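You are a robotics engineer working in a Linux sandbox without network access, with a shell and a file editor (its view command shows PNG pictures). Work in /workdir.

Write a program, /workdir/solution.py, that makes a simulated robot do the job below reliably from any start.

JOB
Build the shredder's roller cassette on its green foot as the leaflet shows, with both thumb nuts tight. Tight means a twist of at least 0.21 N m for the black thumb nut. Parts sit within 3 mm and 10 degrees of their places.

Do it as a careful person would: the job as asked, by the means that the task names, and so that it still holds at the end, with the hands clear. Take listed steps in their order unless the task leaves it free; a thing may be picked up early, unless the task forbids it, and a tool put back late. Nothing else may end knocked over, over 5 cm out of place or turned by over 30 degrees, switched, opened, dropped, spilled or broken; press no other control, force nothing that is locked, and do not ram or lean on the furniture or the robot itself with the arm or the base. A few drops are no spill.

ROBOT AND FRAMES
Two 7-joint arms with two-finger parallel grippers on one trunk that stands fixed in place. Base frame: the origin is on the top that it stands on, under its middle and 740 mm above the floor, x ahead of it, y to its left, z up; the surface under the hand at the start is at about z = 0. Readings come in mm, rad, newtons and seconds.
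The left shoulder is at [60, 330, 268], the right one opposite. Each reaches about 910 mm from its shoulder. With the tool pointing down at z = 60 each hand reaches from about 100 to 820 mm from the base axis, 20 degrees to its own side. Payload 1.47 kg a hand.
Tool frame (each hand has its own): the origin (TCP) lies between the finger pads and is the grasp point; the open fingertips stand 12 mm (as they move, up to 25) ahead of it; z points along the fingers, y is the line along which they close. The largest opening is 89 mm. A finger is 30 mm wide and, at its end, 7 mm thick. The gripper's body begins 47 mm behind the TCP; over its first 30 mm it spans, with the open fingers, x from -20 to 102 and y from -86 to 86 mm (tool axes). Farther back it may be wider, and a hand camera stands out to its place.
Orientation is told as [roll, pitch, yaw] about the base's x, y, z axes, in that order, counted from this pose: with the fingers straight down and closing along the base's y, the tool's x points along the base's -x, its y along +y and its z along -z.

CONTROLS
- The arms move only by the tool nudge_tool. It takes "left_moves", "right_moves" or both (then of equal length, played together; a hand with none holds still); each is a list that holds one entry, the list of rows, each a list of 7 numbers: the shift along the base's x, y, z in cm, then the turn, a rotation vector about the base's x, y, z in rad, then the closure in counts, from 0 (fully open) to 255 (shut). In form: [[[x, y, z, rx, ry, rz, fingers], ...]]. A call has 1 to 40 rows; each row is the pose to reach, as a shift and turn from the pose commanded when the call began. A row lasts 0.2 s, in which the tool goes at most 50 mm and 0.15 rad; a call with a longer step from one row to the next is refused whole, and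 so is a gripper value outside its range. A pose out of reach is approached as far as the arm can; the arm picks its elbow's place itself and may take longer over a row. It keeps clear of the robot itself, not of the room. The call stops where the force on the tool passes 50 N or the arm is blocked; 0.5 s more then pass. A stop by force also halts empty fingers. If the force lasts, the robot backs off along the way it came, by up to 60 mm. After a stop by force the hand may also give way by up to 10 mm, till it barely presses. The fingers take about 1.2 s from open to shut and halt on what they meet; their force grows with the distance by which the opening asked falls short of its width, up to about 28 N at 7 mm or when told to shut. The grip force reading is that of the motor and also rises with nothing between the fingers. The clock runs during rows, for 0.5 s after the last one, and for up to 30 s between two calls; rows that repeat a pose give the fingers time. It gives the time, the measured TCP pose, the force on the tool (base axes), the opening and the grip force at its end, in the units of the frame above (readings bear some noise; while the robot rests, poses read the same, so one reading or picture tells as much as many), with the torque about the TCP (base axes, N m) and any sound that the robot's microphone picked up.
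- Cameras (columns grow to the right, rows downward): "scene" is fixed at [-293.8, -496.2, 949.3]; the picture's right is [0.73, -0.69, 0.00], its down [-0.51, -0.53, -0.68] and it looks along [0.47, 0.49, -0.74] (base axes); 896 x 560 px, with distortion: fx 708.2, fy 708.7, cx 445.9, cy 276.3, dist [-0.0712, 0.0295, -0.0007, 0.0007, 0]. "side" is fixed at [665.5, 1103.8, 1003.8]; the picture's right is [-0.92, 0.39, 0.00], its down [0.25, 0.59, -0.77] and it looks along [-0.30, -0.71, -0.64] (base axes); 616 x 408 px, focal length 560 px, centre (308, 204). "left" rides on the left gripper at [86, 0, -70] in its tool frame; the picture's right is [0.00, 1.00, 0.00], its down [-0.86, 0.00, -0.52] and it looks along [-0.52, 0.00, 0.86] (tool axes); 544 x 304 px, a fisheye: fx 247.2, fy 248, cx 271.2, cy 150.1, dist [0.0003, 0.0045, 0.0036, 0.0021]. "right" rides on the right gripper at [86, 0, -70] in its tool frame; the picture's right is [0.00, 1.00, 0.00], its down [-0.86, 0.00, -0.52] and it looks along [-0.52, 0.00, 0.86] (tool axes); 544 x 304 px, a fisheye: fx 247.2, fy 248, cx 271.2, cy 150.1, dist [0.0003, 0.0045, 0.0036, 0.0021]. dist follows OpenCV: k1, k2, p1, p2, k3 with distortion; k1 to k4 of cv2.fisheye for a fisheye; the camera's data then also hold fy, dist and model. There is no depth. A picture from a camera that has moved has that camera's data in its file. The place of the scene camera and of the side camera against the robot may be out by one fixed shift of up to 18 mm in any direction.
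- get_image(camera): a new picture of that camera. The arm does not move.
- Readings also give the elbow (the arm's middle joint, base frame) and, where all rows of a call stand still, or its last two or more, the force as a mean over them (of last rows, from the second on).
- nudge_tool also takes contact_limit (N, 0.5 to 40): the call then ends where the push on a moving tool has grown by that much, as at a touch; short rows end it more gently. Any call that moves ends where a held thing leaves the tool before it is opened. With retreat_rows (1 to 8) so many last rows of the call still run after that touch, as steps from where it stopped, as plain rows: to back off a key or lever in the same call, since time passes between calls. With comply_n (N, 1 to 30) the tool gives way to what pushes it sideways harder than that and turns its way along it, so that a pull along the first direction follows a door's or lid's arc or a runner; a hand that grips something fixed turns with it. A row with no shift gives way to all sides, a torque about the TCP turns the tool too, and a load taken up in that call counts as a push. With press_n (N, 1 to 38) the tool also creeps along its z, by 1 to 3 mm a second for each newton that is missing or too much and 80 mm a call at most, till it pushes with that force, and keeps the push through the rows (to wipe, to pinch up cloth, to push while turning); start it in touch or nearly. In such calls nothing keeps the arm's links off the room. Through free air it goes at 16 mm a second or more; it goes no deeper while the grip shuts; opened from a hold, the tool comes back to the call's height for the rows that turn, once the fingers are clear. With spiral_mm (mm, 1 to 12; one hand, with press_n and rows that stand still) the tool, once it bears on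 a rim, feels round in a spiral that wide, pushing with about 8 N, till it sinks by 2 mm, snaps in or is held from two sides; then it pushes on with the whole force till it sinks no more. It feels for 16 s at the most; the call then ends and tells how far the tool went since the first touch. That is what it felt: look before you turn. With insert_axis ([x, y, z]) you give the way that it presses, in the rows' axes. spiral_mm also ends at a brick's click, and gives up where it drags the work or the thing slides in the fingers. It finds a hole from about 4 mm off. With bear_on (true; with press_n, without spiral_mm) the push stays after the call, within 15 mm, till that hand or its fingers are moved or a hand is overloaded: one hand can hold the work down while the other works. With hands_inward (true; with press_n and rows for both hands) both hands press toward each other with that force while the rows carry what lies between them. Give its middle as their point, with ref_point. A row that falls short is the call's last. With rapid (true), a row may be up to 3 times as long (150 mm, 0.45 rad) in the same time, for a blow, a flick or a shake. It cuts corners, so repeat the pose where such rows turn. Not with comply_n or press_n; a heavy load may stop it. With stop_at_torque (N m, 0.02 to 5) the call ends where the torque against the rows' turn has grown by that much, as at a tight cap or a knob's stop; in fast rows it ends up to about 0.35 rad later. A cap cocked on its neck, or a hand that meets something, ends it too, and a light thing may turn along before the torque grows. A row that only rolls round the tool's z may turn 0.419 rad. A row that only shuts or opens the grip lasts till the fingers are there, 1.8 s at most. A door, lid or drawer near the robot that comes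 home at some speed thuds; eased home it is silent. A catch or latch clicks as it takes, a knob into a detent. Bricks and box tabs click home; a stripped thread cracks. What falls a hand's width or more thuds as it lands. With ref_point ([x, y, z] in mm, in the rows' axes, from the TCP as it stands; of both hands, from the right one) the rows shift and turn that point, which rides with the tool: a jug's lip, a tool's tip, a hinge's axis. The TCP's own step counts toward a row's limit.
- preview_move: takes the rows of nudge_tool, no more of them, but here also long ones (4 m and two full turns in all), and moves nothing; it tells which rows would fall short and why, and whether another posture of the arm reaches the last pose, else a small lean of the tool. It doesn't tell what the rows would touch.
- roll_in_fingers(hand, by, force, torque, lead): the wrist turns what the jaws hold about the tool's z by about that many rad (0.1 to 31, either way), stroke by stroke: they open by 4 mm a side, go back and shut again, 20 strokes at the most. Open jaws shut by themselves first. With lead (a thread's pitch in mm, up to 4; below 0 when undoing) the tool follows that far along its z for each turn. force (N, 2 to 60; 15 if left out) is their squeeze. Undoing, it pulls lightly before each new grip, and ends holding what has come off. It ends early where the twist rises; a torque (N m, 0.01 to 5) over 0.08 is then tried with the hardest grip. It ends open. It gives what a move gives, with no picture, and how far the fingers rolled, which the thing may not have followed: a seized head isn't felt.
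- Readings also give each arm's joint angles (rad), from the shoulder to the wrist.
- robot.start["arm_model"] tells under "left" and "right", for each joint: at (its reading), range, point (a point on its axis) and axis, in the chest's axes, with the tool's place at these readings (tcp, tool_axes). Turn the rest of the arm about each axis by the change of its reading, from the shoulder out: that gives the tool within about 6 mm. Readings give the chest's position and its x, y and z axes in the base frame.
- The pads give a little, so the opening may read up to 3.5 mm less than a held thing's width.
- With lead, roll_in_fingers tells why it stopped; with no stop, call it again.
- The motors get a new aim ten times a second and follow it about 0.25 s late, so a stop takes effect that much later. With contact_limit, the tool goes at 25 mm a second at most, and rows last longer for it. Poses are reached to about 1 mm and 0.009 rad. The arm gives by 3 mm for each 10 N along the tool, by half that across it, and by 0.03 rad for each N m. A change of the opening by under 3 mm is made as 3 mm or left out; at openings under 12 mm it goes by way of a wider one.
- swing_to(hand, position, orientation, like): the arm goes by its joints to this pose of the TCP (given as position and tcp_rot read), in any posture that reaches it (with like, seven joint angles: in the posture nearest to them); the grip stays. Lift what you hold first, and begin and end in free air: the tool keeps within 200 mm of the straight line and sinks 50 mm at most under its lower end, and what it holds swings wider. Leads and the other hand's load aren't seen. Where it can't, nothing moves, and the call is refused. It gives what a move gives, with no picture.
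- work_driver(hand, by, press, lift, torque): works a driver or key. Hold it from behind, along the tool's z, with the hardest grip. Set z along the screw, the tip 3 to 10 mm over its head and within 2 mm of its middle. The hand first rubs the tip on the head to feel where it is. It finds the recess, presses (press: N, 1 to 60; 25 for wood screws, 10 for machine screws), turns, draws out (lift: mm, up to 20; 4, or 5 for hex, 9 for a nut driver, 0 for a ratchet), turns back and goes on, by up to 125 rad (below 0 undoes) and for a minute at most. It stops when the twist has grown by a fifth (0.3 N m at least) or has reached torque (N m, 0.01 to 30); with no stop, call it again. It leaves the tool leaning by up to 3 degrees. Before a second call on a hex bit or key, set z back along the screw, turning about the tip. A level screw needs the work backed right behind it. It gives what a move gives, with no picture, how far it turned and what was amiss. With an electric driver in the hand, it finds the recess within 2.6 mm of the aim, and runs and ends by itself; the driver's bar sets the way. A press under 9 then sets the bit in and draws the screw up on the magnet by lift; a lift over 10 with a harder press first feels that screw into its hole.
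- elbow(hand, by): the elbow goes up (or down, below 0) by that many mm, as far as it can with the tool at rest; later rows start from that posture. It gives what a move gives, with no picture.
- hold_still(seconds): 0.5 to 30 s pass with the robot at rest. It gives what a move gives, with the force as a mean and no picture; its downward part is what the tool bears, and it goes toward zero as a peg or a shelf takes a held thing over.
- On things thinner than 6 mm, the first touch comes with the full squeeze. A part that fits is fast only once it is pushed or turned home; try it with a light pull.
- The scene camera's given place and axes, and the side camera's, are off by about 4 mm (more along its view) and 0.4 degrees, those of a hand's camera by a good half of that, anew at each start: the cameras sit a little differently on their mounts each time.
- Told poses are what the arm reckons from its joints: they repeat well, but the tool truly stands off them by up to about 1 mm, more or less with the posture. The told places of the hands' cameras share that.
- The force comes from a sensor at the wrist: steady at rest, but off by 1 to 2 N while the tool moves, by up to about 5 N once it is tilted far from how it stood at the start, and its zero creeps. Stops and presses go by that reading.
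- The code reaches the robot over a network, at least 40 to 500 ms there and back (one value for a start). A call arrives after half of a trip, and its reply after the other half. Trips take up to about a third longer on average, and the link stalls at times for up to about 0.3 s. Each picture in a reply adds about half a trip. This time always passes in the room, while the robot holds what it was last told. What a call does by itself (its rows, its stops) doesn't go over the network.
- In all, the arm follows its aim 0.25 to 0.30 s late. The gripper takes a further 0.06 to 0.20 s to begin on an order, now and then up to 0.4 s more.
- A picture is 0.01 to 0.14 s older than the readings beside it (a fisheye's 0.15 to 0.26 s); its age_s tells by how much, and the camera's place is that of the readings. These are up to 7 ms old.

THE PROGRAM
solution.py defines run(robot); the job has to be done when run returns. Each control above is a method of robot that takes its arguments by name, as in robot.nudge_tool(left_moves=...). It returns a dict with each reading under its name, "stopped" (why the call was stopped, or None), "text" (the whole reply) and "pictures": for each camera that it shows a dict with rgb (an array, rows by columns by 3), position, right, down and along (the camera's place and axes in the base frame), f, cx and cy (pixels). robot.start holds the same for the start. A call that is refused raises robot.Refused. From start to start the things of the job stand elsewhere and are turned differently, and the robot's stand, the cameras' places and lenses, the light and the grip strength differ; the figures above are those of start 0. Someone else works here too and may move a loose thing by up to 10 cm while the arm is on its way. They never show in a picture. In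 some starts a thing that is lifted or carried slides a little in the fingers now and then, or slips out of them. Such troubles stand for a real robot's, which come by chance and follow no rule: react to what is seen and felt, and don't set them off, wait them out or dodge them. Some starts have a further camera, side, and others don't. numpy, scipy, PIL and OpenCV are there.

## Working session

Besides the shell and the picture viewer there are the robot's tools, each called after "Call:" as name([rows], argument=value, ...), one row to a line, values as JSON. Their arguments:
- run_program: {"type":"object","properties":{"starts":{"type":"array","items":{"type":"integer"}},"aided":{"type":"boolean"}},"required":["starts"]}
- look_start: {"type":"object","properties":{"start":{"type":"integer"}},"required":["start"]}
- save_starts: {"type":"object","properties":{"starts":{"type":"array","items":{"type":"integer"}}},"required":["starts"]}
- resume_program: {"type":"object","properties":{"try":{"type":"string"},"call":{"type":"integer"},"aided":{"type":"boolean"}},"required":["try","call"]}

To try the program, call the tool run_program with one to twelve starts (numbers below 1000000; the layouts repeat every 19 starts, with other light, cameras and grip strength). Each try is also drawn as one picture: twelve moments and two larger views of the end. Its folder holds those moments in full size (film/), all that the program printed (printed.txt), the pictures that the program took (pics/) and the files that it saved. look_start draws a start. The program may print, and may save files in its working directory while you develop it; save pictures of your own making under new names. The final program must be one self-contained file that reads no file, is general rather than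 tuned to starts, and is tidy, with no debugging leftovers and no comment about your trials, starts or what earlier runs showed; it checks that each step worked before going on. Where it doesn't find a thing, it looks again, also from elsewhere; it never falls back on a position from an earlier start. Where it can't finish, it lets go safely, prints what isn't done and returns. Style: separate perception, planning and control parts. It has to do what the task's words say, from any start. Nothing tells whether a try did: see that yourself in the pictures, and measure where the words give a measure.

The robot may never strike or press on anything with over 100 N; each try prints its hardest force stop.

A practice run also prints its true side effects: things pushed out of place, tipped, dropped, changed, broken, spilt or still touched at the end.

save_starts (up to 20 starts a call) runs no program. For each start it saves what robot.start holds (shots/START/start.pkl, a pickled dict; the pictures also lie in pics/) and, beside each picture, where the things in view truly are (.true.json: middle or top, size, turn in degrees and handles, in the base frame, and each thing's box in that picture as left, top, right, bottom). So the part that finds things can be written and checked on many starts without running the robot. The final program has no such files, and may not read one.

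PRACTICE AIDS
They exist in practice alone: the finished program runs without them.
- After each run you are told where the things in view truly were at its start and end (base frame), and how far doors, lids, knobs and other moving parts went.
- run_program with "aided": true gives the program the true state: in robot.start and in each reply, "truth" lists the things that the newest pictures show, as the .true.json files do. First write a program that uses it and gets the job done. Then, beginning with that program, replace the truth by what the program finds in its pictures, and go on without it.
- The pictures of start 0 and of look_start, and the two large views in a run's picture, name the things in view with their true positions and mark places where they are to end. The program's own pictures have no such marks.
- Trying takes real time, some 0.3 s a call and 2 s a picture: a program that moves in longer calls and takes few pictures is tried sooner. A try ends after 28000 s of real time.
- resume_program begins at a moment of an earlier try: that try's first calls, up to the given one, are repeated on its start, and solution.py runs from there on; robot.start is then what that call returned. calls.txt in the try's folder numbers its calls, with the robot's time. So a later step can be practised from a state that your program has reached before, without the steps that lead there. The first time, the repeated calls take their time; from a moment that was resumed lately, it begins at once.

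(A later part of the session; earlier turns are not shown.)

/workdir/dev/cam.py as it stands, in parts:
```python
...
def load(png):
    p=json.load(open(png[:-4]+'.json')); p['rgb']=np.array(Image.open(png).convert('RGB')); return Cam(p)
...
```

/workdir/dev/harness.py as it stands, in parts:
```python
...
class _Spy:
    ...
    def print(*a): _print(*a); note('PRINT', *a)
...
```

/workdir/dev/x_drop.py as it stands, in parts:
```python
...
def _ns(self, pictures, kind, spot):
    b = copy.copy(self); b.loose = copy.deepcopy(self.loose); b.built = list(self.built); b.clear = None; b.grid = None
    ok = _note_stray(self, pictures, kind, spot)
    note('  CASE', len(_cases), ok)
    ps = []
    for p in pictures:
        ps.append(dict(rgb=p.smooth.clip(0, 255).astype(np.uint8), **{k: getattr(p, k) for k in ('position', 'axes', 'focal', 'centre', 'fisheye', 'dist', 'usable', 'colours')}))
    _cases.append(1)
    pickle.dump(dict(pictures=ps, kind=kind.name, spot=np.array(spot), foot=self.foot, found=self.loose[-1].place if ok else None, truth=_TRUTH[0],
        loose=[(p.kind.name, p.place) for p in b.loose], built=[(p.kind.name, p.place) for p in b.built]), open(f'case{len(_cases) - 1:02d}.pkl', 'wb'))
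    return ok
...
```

Call:
run_program(starts=[1001,1002,1003,1005,1006,1008,1009,1010,1013,1014,1015,1016], aided=true)

```text
start 1001: the program ran to its end; ended at 328 s after 187 calls; force stops 0; side effects: none; picture: runs/065_start1001/film.png
truly, at the start (base frame, mm): cream gear middle [446.0, 66.0, 6.0], turned -172.0 degrees; cream gear middle [152.0, 454.0, 6.0], turned -161.0 degrees; black gear cover middle [111.0, -73.0, 4.0], turned 94.0 degrees; ribbed steel ring middle [304.0, 293.0, 6.0], turned -122.0 degrees; blue spacer middle [510.0, -372.0, 6.0], turned 26.0 degrees; ribbed steel ring middle [219.0, 150.0, 6.0], turned -20.0 degrees; blue spacer middle [324.0, -330.0, 6.0], turned -68.0 degrees; ribbed steel ring middle [230.0, 26.0, 6.0], turned 136.0 degrees; blue spacer middle [517.0, -184.0, 6.0], turned -60.0 degrees; ribbed steel ring middle [353.0, 538.0, 6.0], turned 81.0 degrees; blue spacer middle [433.0, 133.0, 6.0], turned 148.0 degrees; ribbed steel ring middle [517.0, 359.0, 6.0], turned -77.0 degrees; blue spacer middle [290.0, -128.0, 6.0], turned 86.0 degrees; green end plate middle [448.0, -187.0, 5.0], turned 86.0 degrees; bronze bush middle [278.0, 440.0, 9.0], turned -170.0 degrees; bronze bush middle [465.0, 210.0, 9.0], turned 54.0 degrees
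truly, at the end (base frame, mm): cream gear middle [330.0, 122.0, 24.0], turned 30.0 degrees; cream gear middle [421.0, 412.0, 6.0], turned 157.0 degrees; black gear cover middle [111.0, -73.0, 4.0], turned 94.0 degrees; ribbed steel ring middle [304.0, 293.0, 6.0], turned -122.0 degrees; blue spacer middle [510.0, -372.0, 6.0], turned 26.0 degrees; ribbed steel ring middle [219.0, 150.0, 6.0], turned -20.0 degrees; blue spacer middle [324.0, -330.0, 6.0], turned -68.0 degrees; ribbed steel ring middle [230.0, 26.0, 6.0], turned 136.0 degrees; blue spacer middle [517.0, -184.0, 6.0], turned -60.0 degrees; ribbed steel ring middle [353.0, 538.0, 6.0], turned 81.0 degrees; blue spacer middle [433.0, 133.0, 6.0], turned 148.0 degrees; ribbed steel ring middle [517.0, 359.0, 6.0], turned -77.0 degrees; blue spacer middle [290.0, -128.0, 6.0], turned 86.0 degrees; green end plate middle [448.0, -187.0, 5.0], turned 86.0 degrees; bronze bush middle [278.0, 440.0, 9.0], turned -170.0 degrees; bronze bush middle [465.0, 210.0, 9.0], turned 54.0 degrees
Trying again, as (practice drop).
Trying again, as (practice drop).
Not done, as 'Seat' object has no attribute 'place'. Still to be fitted: gear, gear cover, ring, spacer, ring, spacer, ring, spacer, ring, spacer, ring, spacer, end plate, bush, bush, thumb nut, thumb nut.
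sim 328 s, real 315 s, cpu 40 s, 187 calls, 45 pics

start 1002: the program ran to its end; ended at 394 s after 233 calls; force stops 0; side effects: none; picture: runs/065_start1002/film.png
truly, at the start (base frame, mm): cream gear middle [135.0, 202.0, 6.0], turned -95.0 degrees; cream gear middle [369.0, 450.0, 6.0], turned -138.0 degrees; black gear cover middle [313.0, -76.0, 4.0], turned -79.0 degrees; ribbed steel ring middle [483.0, 284.0, 6.0], turned -80.0 degrees; blue spacer middle [110.0, 38.0, 6.0], turned -177.0 degrees; ribbed steel ring middle [315.0, 325.0, 6.0], turned 44.0 degrees; blue spacer middle [167.0, 93.0, 6.0], turned 24.0 degrees; ribbed steel ring middle [252.0, 419.0, 6.0], turned 160.0 degrees; blue spacer middle [358.0, -296.0, 6.0], turned -87.0 degrees; ribbed steel ring middle [475.0, 550.0, 6.0], turned -144.0 degrees; blue spacer middle [134.0, -146.0, 6.0], turned 4.0 degrees; ribbed steel ring middle [483.0, 463.0, 6.0], turned -3.0 degrees; blue spacer middle [229.0, -246.0, 6.0], turned -173.0 degrees; green end plate middle [561.0, -140.0, 5.0], turned 24.0 degrees; bronze bush middle [249.0, 151.0, 9.0], turned 146.0 degrees; bronze bush middle [498.0, 375.0, 9.0], turned -12.0 degrees
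truly, at the end (base frame, mm): cream gear middle [369.0, 321.0, 6.0], turned -179.0 degrees; cream gear middle [330.0, 172.0, 24.0], turned 152.0 degrees; black gear cover middle [313.0, -76.0, 4.0], turned -79.0 degrees; ribbed steel ring middle [483.0, 284.0, 6.0], turned -80.0 degrees; blue spacer middle [110.0, 38.0, 6.0], turned -177.0 degrees; ribbed steel ring middle [315.0, 325.0, 6.0], turned 44.0 degrees; blue spacer middle [167.0, 93.0, 6.0], turned 24.0 degrees; ribbed steel ring middle [252.0, 419.0, 6.0], turned 160.0 degrees; blue spacer middle [358.0, -296.0, 6.0], turned -87.0 degrees; ribbed steel ring middle [475.0, 550.0, 6.0], turned -144.0 degrees; blue spacer middle [134.0, -146.0, 6.0], turned 4.0 degrees; ribbed steel ring middle [483.0, 463.0, 6.0], turned -3.0 degrees; blue spacer middle [229.0, -246.0, 6.0], turned -173.0 degrees; green end plate middle [561.0, -140.0, 5.0], turned 24.0 degrees; bronze bush middle [249.0, 151.0, 9.0], turned 146.0 degrees; bronze bush middle [498.0, 375.0, 9.0], turned -12.0 degrees
Trying again, as (practice drop).
Trying again, as the left hand did not get where it was sent (stopped in row 27 (left hand): the held thing left the tool; the commanded pose is now the measured one).
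Trying again, as (practice drop).
Not done, as 'Seat' object has no attribute 'place'. Still to be fitted: gear, gear cover, ring, spacer, ring, spacer, ring, spacer, ring, spacer, ring, spacer, end plate, bush, bush, thumb nut, thumb nut.
sim 394 s, real 360 s, cpu 46 s, 233 calls, 56 pics

start 1003: the program ran to its end; ended at 378 s after 205 calls; force stops 0; side effects: none; picture: runs/065_start1003/film.png
truly, at the start (base frame, mm): cream gear middle [278.0, -31.0, 6.0], turned 127.0 degrees; cream gear middle [222.0, 248.0, 6.0], turned 2.0 degrees; black gear cover middle [280.0, -162.0, 4.0], turned 13.0 degrees; ribbed steel ring middle [335.0, 538.0, 6.0], turned -18.0 degrees; blue spacer middle [492.0, -250.0, 6.0], turned -61.0 degrees; ribbed steel ring middle [197.0, 401.0, 6.0], turned 41.0 degrees; blue spacer middle [484.0, 70.0, 6.0], turned -6.0 degrees; ribbed steel ring middle [352.0, 395.0, 6.0], turned 113.0 degrees; blue spacer middle [216.0, 158.0, 6.0], turned -75.0 degrees; ribbed steel ring middle [470.0, 607.0, 6.0], turned -28.0 degrees; blue spacer middle [435.0, -71.0, 6.0], turned 84.0 degrees; ribbed steel ring middle [483.0, 413.0, 6.0], turned -108.0 degrees; blue spacer middle [496.0, -143.0, 6.0], turned -73.0 degrees; green end plate middle [400.0, 57.0, 5.0], turned 89.0 degrees; bronze bush middle [407.0, 304.0, 9.0], turned 96.0 degrees; bronze bush middle [417.0, 222.0, 9.0], turned 139.0 degrees
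truly, at the end (base frame, mm): cream gear middle [330.0, 172.0, 24.0], turned 149.0 degrees; cream gear middle [256.0, 533.0, 6.0], turned 76.0 degrees; black gear cover middle [280.0, -162.0, 4.0], turned 13.0 degrees; ribbed steel ring middle [335.0, 538.0, 6.0], turned -18.0 degrees; blue spacer middle [492.0, -250.0, 6.0], turned -61.0 degrees; ribbed steel ring middle [197.0, 401.0, 6.0], turned 41.0 degrees; blue spacer middle [484.0, 70.0, 6.0], turned -6.0 degrees; ribbed steel ring middle [352.0, 395.0, 6.0], turned 113.0 degrees; blue spacer middle [216.0, 158.0, 6.0], turned -75.0 degrees; ribbed steel ring middle [470.0, 607.0, 6.0], turned -28.0 degrees; blue spacer middle [435.0, -71.0, 6.0], turned 84.0 degrees; ribbed steel ring middle [483.0, 413.0, 6.0], turned -108.0 degrees; blue spacer middle [496.0, -143.0, 6.0], turned -73.0 degrees; green end plate middle [400.0, 57.0, 5.0], turned 89.0 degrees; bronze bush middle [407.0, 304.0, 9.0], turned 96.0 degrees; bronze bush middle [417.0, 222.0, 9.0], turned 139.0 degrees
Trying again, as the gear is no longer where it was.
Trying again, as (practice drop).
Trying again, as (practice drop).
Not done, as 'Seat' object has no attribute 'place'. Still to be fitted: gear, gear cover, ring, spacer, ring, spacer, ring, spacer, ring, spacer, ring, spacer, end plate, bush, bush, thumb nut, thumb nut.
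sim 378 s, real 351 s, cpu 41 s, 205 calls, 48 pics

start 1005: the program ran to its end; ended at 313 s after 177 calls; force stops 0; side effects: none; picture: runs/065_start1005/film.png
truly, at the start (base frame, mm): cream gear middle [445.0, 67.0, 6.0], turned -82.0 degrees; cream gear middle [379.0, 490.0, 6.0], turned 95.0 degrees; black gear cover middle [133.0, -93.0, 4.0], turned -119.0 degrees; ribbed steel ring middle [191.0, 224.0, 6.0], turned -161.0 degrees; blue spacer middle [404.0, 0.0, 6.0], turned 164.0 degrees; ribbed steel ring middle [186.0, 465.0, 6.0], turned 26.0 degrees; blue spacer middle [239.0, 85.0, 6.0], turned -148.0 degrees; ribbed steel ring middle [456.0, 386.0, 6.0], turned 163.0 degrees; blue spacer middle [385.0, -321.0, 6.0], turned -170.0 degrees; ribbed steel ring middle [279.0, 439.0, 6.0], turned 47.0 degrees; blue spacer middle [263.0, -141.0, 6.0], turned 74.0 degrees; ribbed steel ring middle [246.0, 342.0, 6.0], turned -73.0 degrees; blue spacer middle [374.0, -241.0, 6.0], turned -131.0 degrees; green end plate middle [504.0, -219.0, 5.0], turned -119.0 degrees; bronze bush middle [362.0, 312.0, 9.0], turned -61.0 degrees; bronze bush middle [443.0, 453.0, 9.0], turned -135.0 degrees
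truly, at the end (base frame, mm): cream gear middle [330.0, 172.0, 24.0], turned -30.0 degrees; cream gear middle [405.0, 220.0, 6.0], turned 32.0 degrees; black gear cover middle [133.0, -93.0, 4.0], turned -119.0 degrees; ribbed steel ring middle [191.0, 224.0, 6.0], turned -161.0 degrees; blue spacer middle [404.0, 0.0, 6.0], turned 164.0 degrees; ribbed steel ring middle [186.0, 465.0, 6.0], turned 26.0 degrees; blue spacer middle [239.0, 85.0, 6.0], turned -148.0 degrees; ribbed steel ring middle [456.0, 386.0, 6.0], turned 163.0 degrees; blue spacer middle [385.0, -321.0, 6.0], turned -170.0 degrees; ribbed steel ring middle [279.0, 439.0, 6.0], turned 47.0 degrees; blue spacer middle [263.0, -141.0, 6.0], turned 74.0 degrees; ribbed steel ring middle [246.0, 342.0, 6.0], turned -73.0 degrees; blue spacer middle [374.0, -241.0, 6.0], turned -131.0 degrees; green end plate middle [504.0, -219.0, 5.0], turned -119.0 degrees; bronze bush middle [362.0, 312.0, 9.0], turned -61.0 degrees; bronze bush middle [443.0, 453.0, 9.0], turned -135.0 degrees
Trying again, as (practice drop).
Trying again, as (practice drop).
Not done, as 'Seat' object has no attribute 'place'. Still to be fitted: gear, gear cover, ring, spacer, ring, spacer, ring, spacer, ring, spacer, ring, spacer, end plate, bush, bush, thumb nut, thumb nut.
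sim 313 s, real 293 s, cpu 39 s, 177 calls, 43 pics

start 1006: the program ran to its end; ended at 423 s after 258 calls; force stops 0; side effects: none; picture: runs/065_start1006/film.png
truly, at the start (base frame, mm): cream gear middle [436.0, 305.0, 6.0], turned 82.0 degrees; cream gear middle [201.0, 81.0, 6.0], turned 2.0 degrees; black gear cover middle [283.0, -321.0, 4.0], turned -95.0 degrees; ribbed steel ring middle [170.0, 392.0, 6.0], turned 114.0 degrees; blue spacer middle [518.0, 24.0, 6.0], turned -73.0 degrees; ribbed steel ring middle [348.0, 266.0, 6.0], turned 150.0 degrees; blue spacer middle [270.0, -186.0, 6.0], turned 139.0 degrees; ribbed steel ring middle [417.0, 67.0, 6.0], turned -91.0 degrees; blue spacer middle [247.0, -122.0, 6.0], turned 154.0 degrees; ribbed steel ring middle [552.0, 405.0, 6.0], turned -66.0 degrees; blue spacer middle [175.0, -159.0, 6.0], turned 5.0 degrees; ribbed steel ring middle [252.0, 233.0, 6.0], turned -114.0 degrees; blue spacer middle [409.0, -376.0, 6.0], turned -74.0 degrees; green end plate middle [437.0, -204.0, 5.0], turned 106.0 degrees; bronze bush middle [320.0, 426.0, 9.0], turned 170.0 degrees; bronze bush middle [517.0, -57.0, 9.0], turned -18.0 degrees
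truly, at the end (base frame, mm): cream gear middle [330.0, 72.0, 24.0], turned 87.0 degrees; cream gear middle [220.0, 80.0, 6.0], turned 43.0 degrees; black gear cover middle [283.0, -321.0, 4.0], turned -95.0 degrees; ribbed steel ring middle [170.0, 392.0, 6.0], turned 114.0 degrees; blue spacer middle [518.0, 24.0, 6.0], turned -73.0 degrees; ribbed steel ring middle [348.0, 266.0, 6.0], turned 150.0 degrees; blue spacer middle [270.0, -186.0, 6.0], turned 139.0 degrees; ribbed steel ring middle [417.0, 67.0, 6.0], turned -91.0 degrees; blue spacer middle [247.0, -122.0, 6.0], turned 154.0 degrees; ribbed steel ring middle [552.0, 405.0, 6.0], turned -66.0 degrees; blue spacer middle [175.0, -159.0, 6.0], turned 5.0 degrees; ribbed steel ring middle [252.0, 233.0, 6.0], turned -114.0 degrees; blue spacer middle [409.0, -376.0, 6.0], turned -74.0 degrees; green end plate middle [437.0, -204.0, 5.0], turned 106.0 degrees; bronze bush middle [320.0, 426.0, 9.0], turned 170.0 degrees; bronze bush middle [517.0, -57.0, 9.0], turned -18.0 degrees
Trying again, as (practice drop).
Trying again, as the gear is no longer where it was.
Trying again, as (practice drop).
Not done, as 'Seat' object has no attribute 'place'. Still to be fitted: gear, gear cover, ring, spacer, ring, spacer, ring, spacer, ring, spacer, ring, spacer, end plate, bush, bush, thumb nut, thumb nut.
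sim 423 s, real 375 s, cpu 47 s, 258 calls, 64 pics

start 1008: the program ran to its end; ended at 396 s after 201 calls; force stops 0; side effects: none; picture: runs/065_start1008/film.png
truly, at the start (base frame, mm): cream gear middle [376.0, 214.0, 6.0], turned 78.0 degrees; cream gear middle [242.0, 281.0, 6.0], turned -6.0 degrees; black gear cover middle [361.0, -235.0, 4.0], turned 51.0 degrees; ribbed steel ring middle [339.0, 303.0, 6.0], turned 16.0 degrees; blue spacer middle [508.0, -23.0, 6.0], turned 115.0 degrees; ribbed steel ring middle [415.0, 55.0, 6.0], turned -178.0 degrees; blue spacer middle [287.0, -94.0, 6.0], turned 172.0 degrees; ribbed steel ring middle [267.0, 394.0, 6.0], turned -53.0 degrees; blue spacer middle [384.0, -74.0, 6.0], turned -112.0 degrees; ribbed steel ring middle [214.0, 158.0, 6.0], turned 73.0 degrees; blue spacer middle [495.0, -207.0, 6.0], turned -100.0 degrees; ribbed steel ring middle [428.0, 306.0, 6.0], turned 82.0 degrees; blue spacer middle [229.0, -161.0, 6.0], turned -25.0 degrees; green end plate middle [304.0, -457.0, 5.0], turned 105.0 degrees; bronze bush middle [448.0, 469.0, 9.0], turned 170.0 degrees; bronze bush middle [232.0, 64.0, 9.0], turned -48.0 degrees
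truly, at the end (base frame, mm): cream gear middle [330.0, 72.0, 24.0], turned -30.0 degrees; cream gear middle [375.0, 171.0, 6.0], turned -29.0 degrees; black gear cover middle [361.0, -235.0, 4.0], turned 51.0 degrees; ribbed steel ring middle [339.0, 303.0, 6.0], turned 16.0 degrees; blue spacer middle [508.0, -23.0, 6.0], turned 115.0 degrees; ribbed steel ring middle [415.0, 55.0, 6.0], turned -178.0 degrees; blue spacer middle [287.0, -94.0, 6.0], turned 172.0 degrees; ribbed steel ring middle [267.0, 394.0, 6.0], turned -53.0 degrees; blue spacer middle [384.0, -74.0, 6.0], turned -112.0 degrees; ribbed steel ring middle [214.0, 158.0, 6.0], turned 73.0 degrees; blue spacer middle [495.0, -207.0, 6.0], turned -100.0 degrees; ribbed steel ring middle [428.0, 306.0, 6.0], turned 82.0 degrees; blue spacer middle [229.0, -161.0, 6.0], turned -25.0 degrees; green end plate middle [304.0, -457.0, 5.0], turned 105.0 degrees; bronze bush middle [448.0, 469.0, 9.0], turned 170.0 degrees; bronze bush middle [232.0, 64.0, 9.0], turned -48.0 degrees
Trying again, as (practice drop).
Trying again, as (practice drop).
Not done, as 'Seat' object has no attribute 'place'. Still to be fitted: gear, gear cover, ring, spacer, ring, spacer, ring, spacer, ring, spacer, ring, spacer, end plate, bush, bush, thumb nut, thumb nut.
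sim 395 s, real 338 s, cpu 41 s, 201 calls, 47 pics

start 1009: the program ran to its end; ended at 365 s after 196 calls; force stops 0; side effects: none; picture: runs/065_start1009/film.png
truly, at the start (base frame, mm): cream gear middle [215.0, 314.0, 6.0], turned 169.0 degrees; cream gear middle [193.0, 532.0, 6.0], turned -143.0 degrees; black gear cover middle [120.0, -93.0, 4.0], turned -91.0 degrees; ribbed steel ring middle [104.0, 484.0, 6.0], turned 30.0 degrees; blue spacer middle [228.0, -161.0, 6.0], turned -35.0 degrees; ribbed steel ring middle [348.0, 302.0, 6.0], turned 157.0 degrees; blue spacer middle [399.0, 63.0, 6.0], turned 70.0 degrees; ribbed steel ring middle [401.0, 499.0, 6.0], turned -55.0 degrees; blue spacer middle [233.0, -352.0, 6.0], turned 144.0 degrees; ribbed steel ring middle [394.0, 411.0, 6.0], turned 90.0 degrees; blue spacer middle [275.0, -107.0, 6.0], turned 168.0 degrees; ribbed steel ring middle [197.0, 161.0, 6.0], turned 44.0 degrees; blue spacer middle [510.0, -163.0, 6.0], turned -90.0 degrees; green end plate middle [377.0, -162.0, 5.0], turned -87.0 degrees; bronze bush middle [248.0, -19.0, 9.0], turned 105.0 degrees; bronze bush middle [203.0, -13.0, 9.0], turned 71.0 degrees
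truly, at the end (base frame, mm): cream gear middle [340.0, 172.0, 16.0], turned 10.0 degrees; cream gear middle [280.0, 122.0, 24.0], turned 149.0 degrees; black gear cover middle [120.0, -93.0, 4.0], turned -91.0 degrees; ribbed steel ring middle [104.0, 484.0, 6.0], turned 30.0 degrees; blue spacer middle [228.0, -161.0, 6.0], turned -35.0 degrees; ribbed steel ring middle [348.0, 302.0, 6.0], turned 157.0 degrees; blue spacer middle [399.0, 63.0, 6.0], turned 70.0 degrees; ribbed steel ring middle [401.0, 499.0, 6.0], turned -55.0 degrees; blue spacer middle [233.0, -352.0, 6.0], turned 144.0 degrees; ribbed steel ring middle [394.0, 411.0, 6.0], turned 90.0 degrees; blue spacer middle [275.0, -107.0, 6.0], turned 168.0 degrees; ribbed steel ring middle [197.0, 161.0, 6.0], turned 44.0 degrees; blue spacer middle [510.0, -163.0, 6.0], turned -90.0 degrees; green end plate middle [377.0, -162.0, 5.0], turned -87.0 degrees; bronze bush middle [248.0, -19.0, 9.0], turned 105.0 degrees; bronze bush middle [203.0, -13.0, 9.0], turned 71.0 degrees
Trying again, as (practice drop).
Trying again, as (practice drop).
Not done, as 'Seat' object has no attribute 'place'. Still to be fitted: gear, gear cover, ring, spacer, ring, spacer, ring, spacer, ring, spacer, ring, spacer, end plate, bush, bush, thumb nut, thumb nut.
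sim 365 s, real 333 s, cpu 39 s, 196 calls, 46 pics

start 1010: the program ran to its end; ended at 298 s after 184 calls; force stops 0; side effects: none; picture: runs/065_start1010/film.png
truly, at the start (base frame, mm): cream gear middle [241.0, 199.0, 6.0], turned -145.0 degrees; cream gear middle [296.0, 406.0, 6.0], turned 98.0 degrees; black gear cover middle [359.0, -282.0, 4.0], turned -101.0 degrees; ribbed steel ring middle [287.0, 486.0, 6.0], turned -93.0 degrees; blue spacer middle [102.0, -208.0, 6.0], turned 48.0 degrees; ribbed steel ring middle [418.0, 227.0, 6.0], turned 43.0 degrees; blue spacer middle [162.0, -107.0, 6.0], turned 89.0 degrees; ribbed steel ring middle [99.0, 193.0, 6.0], turned -136.0 degrees; blue spacer middle [391.0, -133.0, 6.0], turned 28.0 degrees; ribbed steel ring middle [449.0, 395.0, 6.0], turned -78.0 degrees; blue spacer middle [163.0, 42.0, 6.0], turned -80.0 degrees; ribbed steel ring middle [607.0, 295.0, 6.0], turned -102.0 degrees; blue spacer middle [425.0, -18.0, 6.0], turned -156.0 degrees; green end plate middle [511.0, -323.0, 5.0], turned -96.0 degrees; bronze bush middle [192.0, 303.0, 9.0], turned 106.0 degrees; bronze bush middle [478.0, 19.0, 9.0], turned -37.0 degrees
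truly, at the end (base frame, mm): cream gear middle [218.0, 90.0, 6.0], turned -142.0 degrees; cream gear middle [330.0, 72.0, 24.0], turned 30.0 degrees; black gear cover middle [359.0, -282.0, 4.0], turned -101.0 degrees; ribbed steel ring middle [287.0, 486.0, 6.0], turned -93.0 degrees; blue spacer middle [102.0, -208.0, 6.0], turned 48.0 degrees; ribbed steel ring middle [418.0, 227.0, 6.0], turned 43.0 degrees; blue spacer middle [162.0, -107.0, 6.0], turned 89.0 degrees; ribbed steel ring middle [99.0, 193.0, 6.0], turned -136.0 degrees; blue spacer middle [391.0, -133.0, 6.0], turned 28.0 degrees; ribbed steel ring middle [449.0, 395.0, 6.0], turned -78.0 degrees; blue spacer middle [163.0, 42.0, 6.0], turned -80.0 degrees; ribbed steel ring middle [607.0, 295.0, 6.0], turned -102.0 degrees; blue spacer middle [425.0, -18.0, 6.0], turned -156.0 degrees; green end plate middle [511.0, -323.0, 5.0], turned -96.0 degrees; bronze bush middle [192.0, 303.0, 9.0], turned 106.0 degrees; bronze bush middle [478.0, 19.0, 9.0], turned -37.0 degrees
Trying again, as (practice drop).
Trying again, as (practice drop).
Not done, as 'Seat' object has no attribute 'place'. Still to be fitted: gear, gear cover, ring, spacer, ring, spacer, ring, spacer, ring, spacer, ring, spacer, end plate, bush, bush, thumb nut, thumb nut.
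sim 298 s, real 299 s, cpu 37 s, 184 calls, 46 pics

start 1013: the program ran to its end; ended at 277 s after 164 calls; force stops 0; side effects: none; picture: runs/065_start1013/film.png
truly, at the start (base frame, mm): cream gear middle [475.0, 154.0, 6.0], turned -90.0 degrees; cream gear middle [275.0, 199.0, 6.0], turned 132.0 degrees; black gear cover middle [235.0, -235.0, 4.0], turned 51.0 degrees; ribbed steel ring middle [186.0, 308.0, 6.0], turned -166.0 degrees; blue spacer middle [565.0, -234.0, 6.0], turned -116.0 degrees; ribbed steel ring middle [158.0, 27.0, 6.0], turned -97.0 degrees; blue spacer middle [435.0, -14.0, 6.0], turned 9.0 degrees; ribbed steel ring middle [370.0, 220.0, 6.0], turned -85.0 degrees; blue spacer middle [506.0, -60.0, 6.0], turned 18.0 degrees; ribbed steel ring middle [568.0, 410.0, 6.0], turned 112.0 degrees; blue spacer middle [239.0, -18.0, 6.0], turned -4.0 degrees; ribbed steel ring middle [389.0, 373.0, 6.0], turned 66.0 degrees; blue spacer middle [562.0, -302.0, 6.0], turned 146.0 degrees; green end plate middle [429.0, -158.0, 5.0], turned -98.0 degrees; bronze bush middle [302.0, 372.0, 9.0], turned 130.0 degrees; bronze bush middle [179.0, 432.0, 9.0], turned 111.0 degrees
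truly, at the end (base frame, mm): cream gear middle [475.0, 154.0, 6.0], turned -90.0 degrees; cream gear middle [330.0, 72.0, 24.0], turned 148.0 degrees; black gear cover middle [235.0, -235.0, 4.0], turned 51.0 degrees; ribbed steel ring middle [186.0, 308.0, 6.0], turned -166.0 degrees; blue spacer middle [565.0, -234.0, 6.0], turned -116.0 degrees; ribbed steel ring middle [158.0, 27.0, 6.0], turned -97.0 degrees; blue spacer middle [435.0, -14.0, 6.0], turned 9.0 degrees; ribbed steel ring middle [370.0, 220.0, 6.0], turned -85.0 degrees; blue spacer middle [506.0, -60.0, 6.0], turned 18.0 degrees; ribbed steel ring middle [568.0, 410.0, 6.0], turned 112.0 degrees; blue spacer middle [239.0, -18.0, 6.0], turned -4.0 degrees; ribbed steel ring middle [389.0, 373.0, 6.0], turned 66.0 degrees; blue spacer middle [562.0, -302.0, 6.0], turned 146.0 degrees; green end plate middle [429.0, -158.0, 5.0], turned -98.0 degrees; bronze bush middle [302.0, 372.0, 9.0], turned 130.0 degrees; bronze bush middle [179.0, 432.0, 9.0], turned 111.0 degrees
Trying again, as (practice drop).
Not done, as 'Seat' object has no attribute 'place'. Still to be fitted: gear, gear cover, ring, spacer, ring, spacer, ring, spacer, ring, spacer, ring, spacer, end plate, bush, bush, thumb nut, thumb nut.
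sim 277 s, real 272 s, cpu 36 s, 164 calls, 42 pics

start 1014: the program ran to its end; ended at 390 s after 223 calls; force stops 0; side effects: none; picture: runs/065_start1014/film.png
truly, at the start (base frame, mm): cream gear middle [447.0, 406.0, 6.0], turned 132.0 degrees; cream gear middle [652.0, 267.0, 6.0], turned 133.0 degrees; black gear cover middle [11.0, 174.0, 4.0], turned 141.0 degrees; ribbed steel ring middle [488.0, 582.0, 6.0], turned 61.0 degrees; blue spacer middle [56.0, -101.0, 6.0], turned -13.0 degrees; ribbed steel ring middle [312.0, 534.0, 6.0], turned -35.0 degrees; blue spacer middle [218.0, 295.0, 6.0], turned 121.0 degrees; ribbed steel ring middle [610.0, 395.0, 6.0], turned 94.0 degrees; blue spacer middle [158.0, 166.0, 6.0], turned -92.0 degrees; ribbed steel ring middle [642.0, 553.0, 6.0], turned -98.0 degrees; blue spacer middle [200.0, 119.0, 6.0], turned -63.0 degrees; ribbed steel ring middle [283.0, 351.0, 6.0], turned 160.0 degrees; blue spacer middle [131.0, -2.0, 6.0], turned 134.0 degrees; green end plate middle [240.0, -176.0, 5.0], turned -44.0 degrees; bronze bush middle [559.0, 442.0, 9.0], turned 121.0 degrees; bronze bush middle [371.0, 387.0, 9.0], turned 166.0 degrees
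truly, at the end (base frame, mm): cream gear middle [355.0, 242.0, 24.0], turned 162.0 degrees; cream gear middle [527.0, 234.0, 6.0], turned 151.0 degrees; black gear cover middle [11.0, 174.0, 4.0], turned 141.0 degrees; ribbed steel ring middle [488.0, 582.0, 6.0], turned 61.0 degrees; blue spacer middle [56.0, -101.0, 6.0], turned -13.0 degrees; ribbed steel ring middle [312.0, 534.0, 6.0], turned -35.0 degrees; blue spacer middle [218.0, 295.0, 6.0], turned 121.0 degrees; ribbed steel ring middle [610.0, 395.0, 6.0], turned 94.0 degrees; blue spacer middle [158.0, 166.0, 6.0], turned -92.0 degrees; ribbed steel ring middle [642.0, 553.0, 6.0], turned -98.0 degrees; blue spacer middle [200.0, 119.0, 6.0], turned -63.0 degrees; ribbed steel ring middle [283.0, 351.0, 6.0], turned 160.0 degrees; blue spacer middle [131.0, -2.0, 6.0], turned 134.0 degrees; green end plate middle [240.0, -176.0, 5.0], turned -44.0 degrees; bronze bush middle [559.0, 442.0, 9.0], turned 121.0 degrees; bronze bush middle [371.0, 387.0, 9.0], turned 166.0 degrees
Looking again, as the right hand did not get where it was sent (stopped in row 22 (right hand): the arm was blocked (forearm on something outside); the commanded pose is now the measured one).
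Trying again, as (practice drop).
Trying again, as (practice drop).
Not done, as 'Seat' object has no attribute 'place'. Still to be fitted: gear, gear cover, ring, spacer, ring, spacer, ring, spacer, ring, spacer, ring, spacer, end plate, bush, bush, thumb nut, thumb nut.
sim 390 s, real 374 s, cpu 55 s, 223 calls, 58 pics

start 1015: the program ran to its end; ended at 330 s after 185 calls; force stops 0; side effects: none; picture: runs/065_start1015/film.png
truly, at the start (base frame, mm): cream gear middle [463.0, 191.0, 6.0], turned -17.0 degrees; cream gear middle [258.0, 331.0, 6.0], turned -110.0 degrees; black gear cover middle [313.0, -122.0, 4.0], turned -95.0 degrees; ribbed steel ring middle [127.0, 435.0, 6.0], turned -91.0 degrees; blue spacer middle [179.0, 0.0, 6.0], turned -78.0 degrees; ribbed steel ring middle [210.0, 113.0, 6.0], turned 114.0 degrees; blue spacer middle [449.0, 12.0, 6.0], turned 81.0 degrees; ribbed steel ring middle [358.0, 297.0, 6.0], turned -107.0 degrees; blue spacer middle [125.0, 21.0, 6.0], turned 21.0 degrees; ribbed steel ring middle [313.0, 438.0, 6.0], turned -107.0 degrees; blue spacer middle [523.0, -32.0, 6.0], turned 80.0 degrees; ribbed steel ring middle [467.0, 351.0, 6.0], turned 17.0 degrees; blue spacer middle [333.0, -256.0, 6.0], turned 46.0 degrees; green end plate middle [562.0, -165.0, 5.0], turned 90.0 degrees; bronze bush middle [252.0, 205.0, 9.0], turned -148.0 degrees; bronze bush middle [516.0, 477.0, 9.0], turned 89.0 degrees
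truly, at the end (base frame, mm): cream gear middle [330.0, 122.0, 24.0], turned 30.0 degrees; cream gear middle [429.0, 147.0, 6.0], turned -140.0 degrees; black gear cover middle [313.0, -122.0, 4.0], turned -95.0 degrees; ribbed steel ring middle [127.0, 435.0, 6.0], turned -91.0 degrees; blue spacer middle [179.0, 0.0, 6.0], turned -78.0 degrees; ribbed steel ring middle [210.0, 113.0, 6.0], turned 114.0 degrees; blue spacer middle [449.0, 12.0, 6.0], turned 81.0 degrees; ribbed steel ring middle [358.0, 297.0, 6.0], turned -107.0 degrees; blue spacer middle [125.0, 21.0, 6.0], turned 21.0 degrees; ribbed steel ring middle [313.0, 438.0, 6.0], turned -107.0 degrees; blue spacer middle [523.0, -32.0, 6.0], turned 80.0 degrees; ribbed steel ring middle [467.0, 351.0, 6.0], turned 17.0 degrees; blue spacer middle [333.0, -256.0, 6.0], turned 46.0 degrees; green end plate middle [562.0, -165.0, 5.0], turned 90.0 degrees; bronze bush middle [252.0, 205.0, 9.0], turned -148.0 degrees; bronze bush middle [516.0, 477.0, 9.0], turned 89.0 degrees
Trying again, as (practice drop).
Trying again, as (practice drop).
Not done, as 'Seat' object has no attribute 'place'. Still to be fitted: gear, gear cover, ring, spacer, ring, spacer, ring, spacer, ring, spacer, ring, spacer, end plate, bush, bush, thumb nut, thumb nut.
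sim 330 s, real 321 s, cpu 39 s, 185 calls, 44 pics

start 1016: the program ran to its end; ended at 335 s after 175 calls; force stops 0; side effects: none; picture: runs/065_start1016/film.png
truly, at the start (base frame, mm): cream gear middle [424.0, 57.0, 6.0], turned 40.0 degrees; cream gear middle [408.0, 168.0, 6.0], turned -82.0 degrees; black gear cover middle [247.0, -298.0, 4.0], turned -46.0 degrees; ribbed steel ring middle [187.0, 122.0, 6.0], turned 114.0 degrees; blue spacer middle [424.0, -42.0, 6.0], turned -99.0 degrees; ribbed steel ring middle [406.0, 434.0, 6.0], turned 98.0 degrees; blue spacer middle [447.0, -373.0, 6.0], turned 28.0 degrees; ribbed steel ring middle [488.0, 145.0, 6.0], turned -109.0 degrees; blue spacer middle [185.0, -161.0, 6.0], turned -123.0 degrees; ribbed steel ring middle [199.0, 292.0, 6.0], turned 37.0 degrees; blue spacer middle [488.0, -44.0, 6.0], turned -7.0 degrees; ribbed steel ring middle [502.0, 311.0, 6.0], turned 29.0 degrees; blue spacer middle [390.0, -350.0, 6.0], turned 134.0 degrees; green end plate middle [565.0, -227.0, 5.0], turned -55.0 degrees; bronze bush middle [345.0, 269.0, 9.0], turned -175.0 degrees; bronze bush middle [227.0, 218.0, 9.0], turned -38.0 degrees
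truly, at the end (base frame, mm): cream gear middle [464.0, 51.0, 6.0], turned -15.0 degrees; cream gear middle [330.0, 72.0, 24.0], turned -153.0 degrees; black gear cover middle [247.0, -298.0, 4.0], turned -46.0 degrees; ribbed steel ring middle [187.0, 122.0, 6.0], turned 114.0 degrees; blue spacer middle [424.0, -42.0, 6.0], turned -99.0 degrees; ribbed steel ring middle [406.0, 434.0, 6.0], turned 98.0 degrees; blue spacer middle [447.0, -373.0, 6.0], turned 28.0 degrees; ribbed steel ring middle [488.0, 145.0, 6.0], turned -109.0 degrees; blue spacer middle [185.0, -161.0, 6.0], turned -123.0 degrees; ribbed steel ring middle [199.0, 292.0, 6.0], turned 37.0 degrees; blue spacer middle [488.0, -44.0, 6.0], turned -7.0 degrees; ribbed steel ring middle [502.0, 311.0, 6.0], turned 29.0 degrees; blue spacer middle [390.0, -350.0, 6.0], turned 134.0 degrees; green end plate middle [565.0, -227.0, 5.0], turned -55.0 degrees; bronze bush middle [345.0, 269.0, 9.0], turned -175.0 degrees; bronze bush middle [227.0, 218.0, 9.0], turned -38.0 degrees
Trying again, as (practice drop).
Trying again, as (practice drop).
Not done, as 'Seat' object has no attribute 'place'. Still to be fitted: gear, gear cover, ring, spacer, ring, spacer, ring, spacer, ring, spacer, ring, spacer, end plate, bush, bush, thumb nut, thumb nut.
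sim 335 s, real 307 s, cpu 40 s, 175 calls, 44 pics
```

```bash
cd /workdir; sed -i 's/b.built = list(self.built)/b.built = list(self.built.values())/' dev/x_drop.py; grep -v truth runs/065_start1014/log.txt | head -40 | cut -c1-220; cat dev/v35.py; python3 - <<'E'
import pickle,numpy as np
np.set_printoptions(precision=2,suppress=True,linewidth=200)
d=pickle.load(open('runs/065_start1014/shots.pkl','rb'))
s=d['start']; print('start',s['right_position'],s['right_tcp_rot'],s['right_joint angles'],s['right_elbow'])
for c in d['calls'][:26]:
    print(c['time'],c['right_position'],c['right_tcp_rot'],c['right_joint angles'],c['right_elbow'],c['right_contact_force'],(c['stopped'] or '')[:30])
E
```

```text
  parked right True [346.9 -80.7]
    pic 0 left call 5
    pic 1 left call 8
  elbow left 89.55 62.21
    pic 2 left call 12
    pic 3 left call 15
    pic 4 left call 18
    pic 5 left call 21
  parked left True [277.6 641.7]
    pic 6 right call 26
    pic 7 right call 29
    pic 8 right call 32
    pic 9 right call 35
    pic 10 right call 38
    pic 11 right call 41
    pic 12 right call 44
gauge right [339.03 227.12] -45.23 [ 0.02  0.84 -1.63  0.19  0.04  0.15] 0.86 4
    stop 46 stopped in row 22 (right hand): the arm was blocked (forearm on something outside); the commanded pose is now the measured one
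PRINT Looking again, as the right hand did not get where it was sent (stopped in row 22 (right hand): the arm was blocked (forearm on something outside); the commanded pose is now the measured one).
  elbow right 195.43 10.73
  parked right True [ 337.  -245.3]
    pic 13 left call 52
    pic 14 left call 55
    pic 15 left call 58
    pic 16 left call 61
    pic 17 left call 64
    pic 18 left call 67
  elbow left 117.99 39.74
    pic 19 left call 71
    pic 20 left call 74
  parked left True [277.5 641.9]
    pic 21 right call 79
    pic 22 right call 82
    pic 23 right call 85
    pic 24 right call 88
    pic 25 right call 91
    pic 26 right call 94
    pic 27 right call 97
  elbow right 88.16 14.10
    pic 28 right call 101
from dbg import *
import glob
w=np.array([.7071,-.7071,0])
for d in sorted(glob.glob('/workdir/runs/*_start*')):
    n=int(d.split('start')[-1])
    if n%19!=7 or not os.path.exists(d+'/shots.pkl'): continue
    D=pickle.load(open(d+'/shots.pkl','rb'))
    C=D.get('calls') if isinstance(D,dict) else None
    if not C: continue
    e=np.array([c['right_elbow'] for c in C])@w; k=e.argmax(); c=C[k]
    print(d.split('/')[-1],len(C),'start',round(np.array(D['start']['right_elbow'])@w),'max',e.max().round(),k,np.array(c['right_position']),np.array(c['right_joint angles']),np.array(c['right_elbow']))
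rr,b=replay('053_start26',24); room=Room(b); print(room.walls[3:6], np.degrees(np.arctan2(*room.AHEAD[3:6].T[::-1])))
D=pickle.load(open('/workdir/runs/053_start26/shots.pkl','rb'))
seen=None
for c in D['calls']:
    p=np.array(c['right_position'])
    if seen is None or apart(p,seen,3)>60:
        seen=p; print(p,np.array(c['right_tcp_rot'])[1:],np.array(c['right_joint angles'])[:4],np.array(c['right_elbow']),round(np.array(c['right_elbow'])@w))
print(D['start']['arm_model']['right'])
start [386.4, 63.9, 291.3] [0.0, 0.0, -0.002] [0.806, 0.112, 0.077, 1.726, -0.009, 1.306, -2.255] [115.9, -266.1, 553.0]
6.3 [346.9, -80.7, 400.2] [0.0, 0.101, -2.428] [0.59, -0.391, 0.096, 1.955, 0.04, 1.475, -0.035] [4.0, -361.0, 559.1] [-0.1, -0.2, -0.1] 
13.3 [347.0, -80.6, 400.1] [0.0, 0.101, -2.428] [0.59, -0.391, 0.096, 1.955, 0.04, 1.477, -0.037] [5.0, -361.1, 559.0] [-0.2, -0.1, -0.1] 
17.2 [347.0, -80.6, 400.1] [0.0, 0.101, -2.428] [0.59, -0.391, 0.096, 1.955, 0.04, 1.477, -0.037] [5.0, -361.1, 559.0] [-0.2, -0.1, -0.1] 
21.4 [347.0, -80.6, 400.1] [0.0, 0.101, -2.428] [0.59, -0.391, 0.096, 1.955, 0.04, 1.477, -0.037] [5.0, -361.1, 559.0] [-0.3, -0.3, -0.2] 
22.6 [346.9, -80.5, 400.1] [0.0, 0.101, -2.428] [0.59, -0.391, 0.096, 1.955, 0.04, 1.477, -0.037] [5.0, -361.1, 559.0] [-0.2, -0.2, -0.3] 
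26.3 [347.0, -80.6, 400.1] [0.0, 0.101, -2.428] [0.59, -0.391, 0.096, 1.955, 0.04, 1.477, -0.037] [5.0, -361.1, 559.0] [-0.1, -0.2, -0.2] 
30.1 [347.0, -80.6, 400.1] [0.0, 0.101, -2.428] [0.59, -0.391, 0.096, 1.955, 0.04, 1.477, -0.037] [5.0, -361.1, 559.0] [-0.2, -0.1, -0.2] 
34.0 [346.9, -80.7, 400.1] [0.0, 0.101, -2.428] [0.59, -0.391, 0.096, 1.955, 0.04, 1.477, -0.037] [5.0, -361.1, 559.0] [-0.1, -0.2, -0.2] 
39.5 [347.0, -80.5, 400.1] [0.0, 0.101, -2.428] [0.59, -0.391, 0.096, 1.955, 0.04, 1.477, -0.037] [5.0, -361.1, 559.0] [0.1, -0.2, -0.2] 
42.2 [435.3, -193.9, 344.4] [0.0, 0.649, -2.791] [0.386, -0.749, -0.033, 2.609, -0.042, 0.632, 0.028] [-88.9, -392.1, 517.9] [-0.2, -0.3, -0.1] 
46.1 [289.3, -1.7, 345.5] [0.002, 0.103, -2.181] [0.709, -0.36, 0.208, 2.08, 0.079, 1.311, -0.068] [10.9, -356.9, 560.1] [-0.1, -0.2, 0.0] 
50.0 [289.9, -2.3, 344.7] [0.004, 0.648, -2.182] [0.771, -0.752, 0.162, 2.601, 0.213, 0.646, -0.159] [-62.1, -437.0, 517.1] [-0.1, -0.3, -0.2] 
56.3 [339.7, 226.1, 175.1] [-0.007, 0.0, 0.059] [1.171, 0.572, -0.089, 1.403, 0.047, 1.173, -2.122] [142.9, -145.2, 486.0] [-0.1, -0.2, 0.3] 
60.2 [339.6, 225.8, 175.1] [0.002, -0.002, -1.161] [1.319, 0.581, -0.29, 1.414, 0.168, 1.169, -0.972] [125.0, -136.9, 485.0] [-0.1, -0.2, -0.1] 
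64.2 [339.9, 226.0, 174.9] [0.0, -0.002, -2.384] [1.484, 0.628, -0.529, 1.403, 0.323, 1.197, 0.164] [103.9, -124.0, 479.0] [0.1, 0.1, 0.0] 
68.2 [340.2, 225.8, 175.3] [-0.001, 0.003, 2.672] [1.616, 0.686, -0.733, 1.398, 0.463, 1.232, 1.314] [85.2, -113.0, 470.1] [-0.2, -0.2, 0.2] 
82.0 [351.0, -219.2, 394.1] [0.005, 0.103, -2.887] [1.463, -0.862, -0.59, 2.101, -0.517, 1.71, 0.682] [67.9, -526.1, 492.0] [0.0, -0.2, 0.2] stopped in row 22 (right hand)
84.0 [351.9, -219.2, 394.0] [0.004, 0.098, -2.889] [0.442, -0.614, -0.042, 2.135, -0.044, 1.524, 0.154] [-53.0, -385.8, 538.1] [0.0, -0.2, 0.0] 
86.0 [337.0, -245.3, 399.4] [0.004, 0.101, -2.847] [0.44, -0.689, -0.084, 2.162, -0.065, 1.566, 0.075] [-70.0, -395.8, 527.0] [0.0, -0.1, 0.1] 
90.1 [337.0, -245.1, 399.5] [0.004, 0.101, -2.847] [0.44, -0.689, -0.084, 2.161, -0.065, 1.566, 0.075] [-70.0, -396.1, 527.9] [0.1, -0.1, 0.1] 
94.0 [337.0, -245.1, 399.5] [0.004, 0.101, -2.847] [0.44, -0.688, -0.084, 2.161, -0.065, 1.566, 0.075] [-70.0, -396.1, 527.9] [0.1, 0.0, 0.1] 
97.8 [337.0, -245.0, 399.5] [0.004, 0.101, -2.847] [0.44, -0.688, -0.084, 2.161, -0.065, 1.566, 0.075] [-70.0, -396.1, 527.9] [0.1, 0.0, 0.0] 
101.7 [337.0, -245.1, 399.5] [0.004, 0.101, -2.847] [0.44, -0.688, -0.084, 2.161, -0.065, 1.566, 0.075] [-70.0, -396.1, 527.9] [0.3, 0.0, 0.2] 
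105.5 [337.0, -245.1, 399.5] [0.004, 0.101, -2.847] [0.44, -0.689, -0.084, 2.161, -0.065, 1.566, 0.075] [-70.0, -396.1, 527.9] [0.2, 0.1, 0.2] 
109.0 [337.0, -245.1, 399.5] [0.004, 0.101, -2.847] [0.44, -0.689, -0.084, 2.161, -0.065, 1.566, 0.075] [-70.0, -396.1, 527.9] [0.0, -0.1, 0.2] 
113.1 [337.0, -245.1, 399.6] [0.004, 0.101, -2.847] [0.44, -0.689, -0.084, 2.161, -0.065, 1.566, 0.075] [-70.0, -396.1, 527.9] [0.2, -0.1, 0.1] 
```

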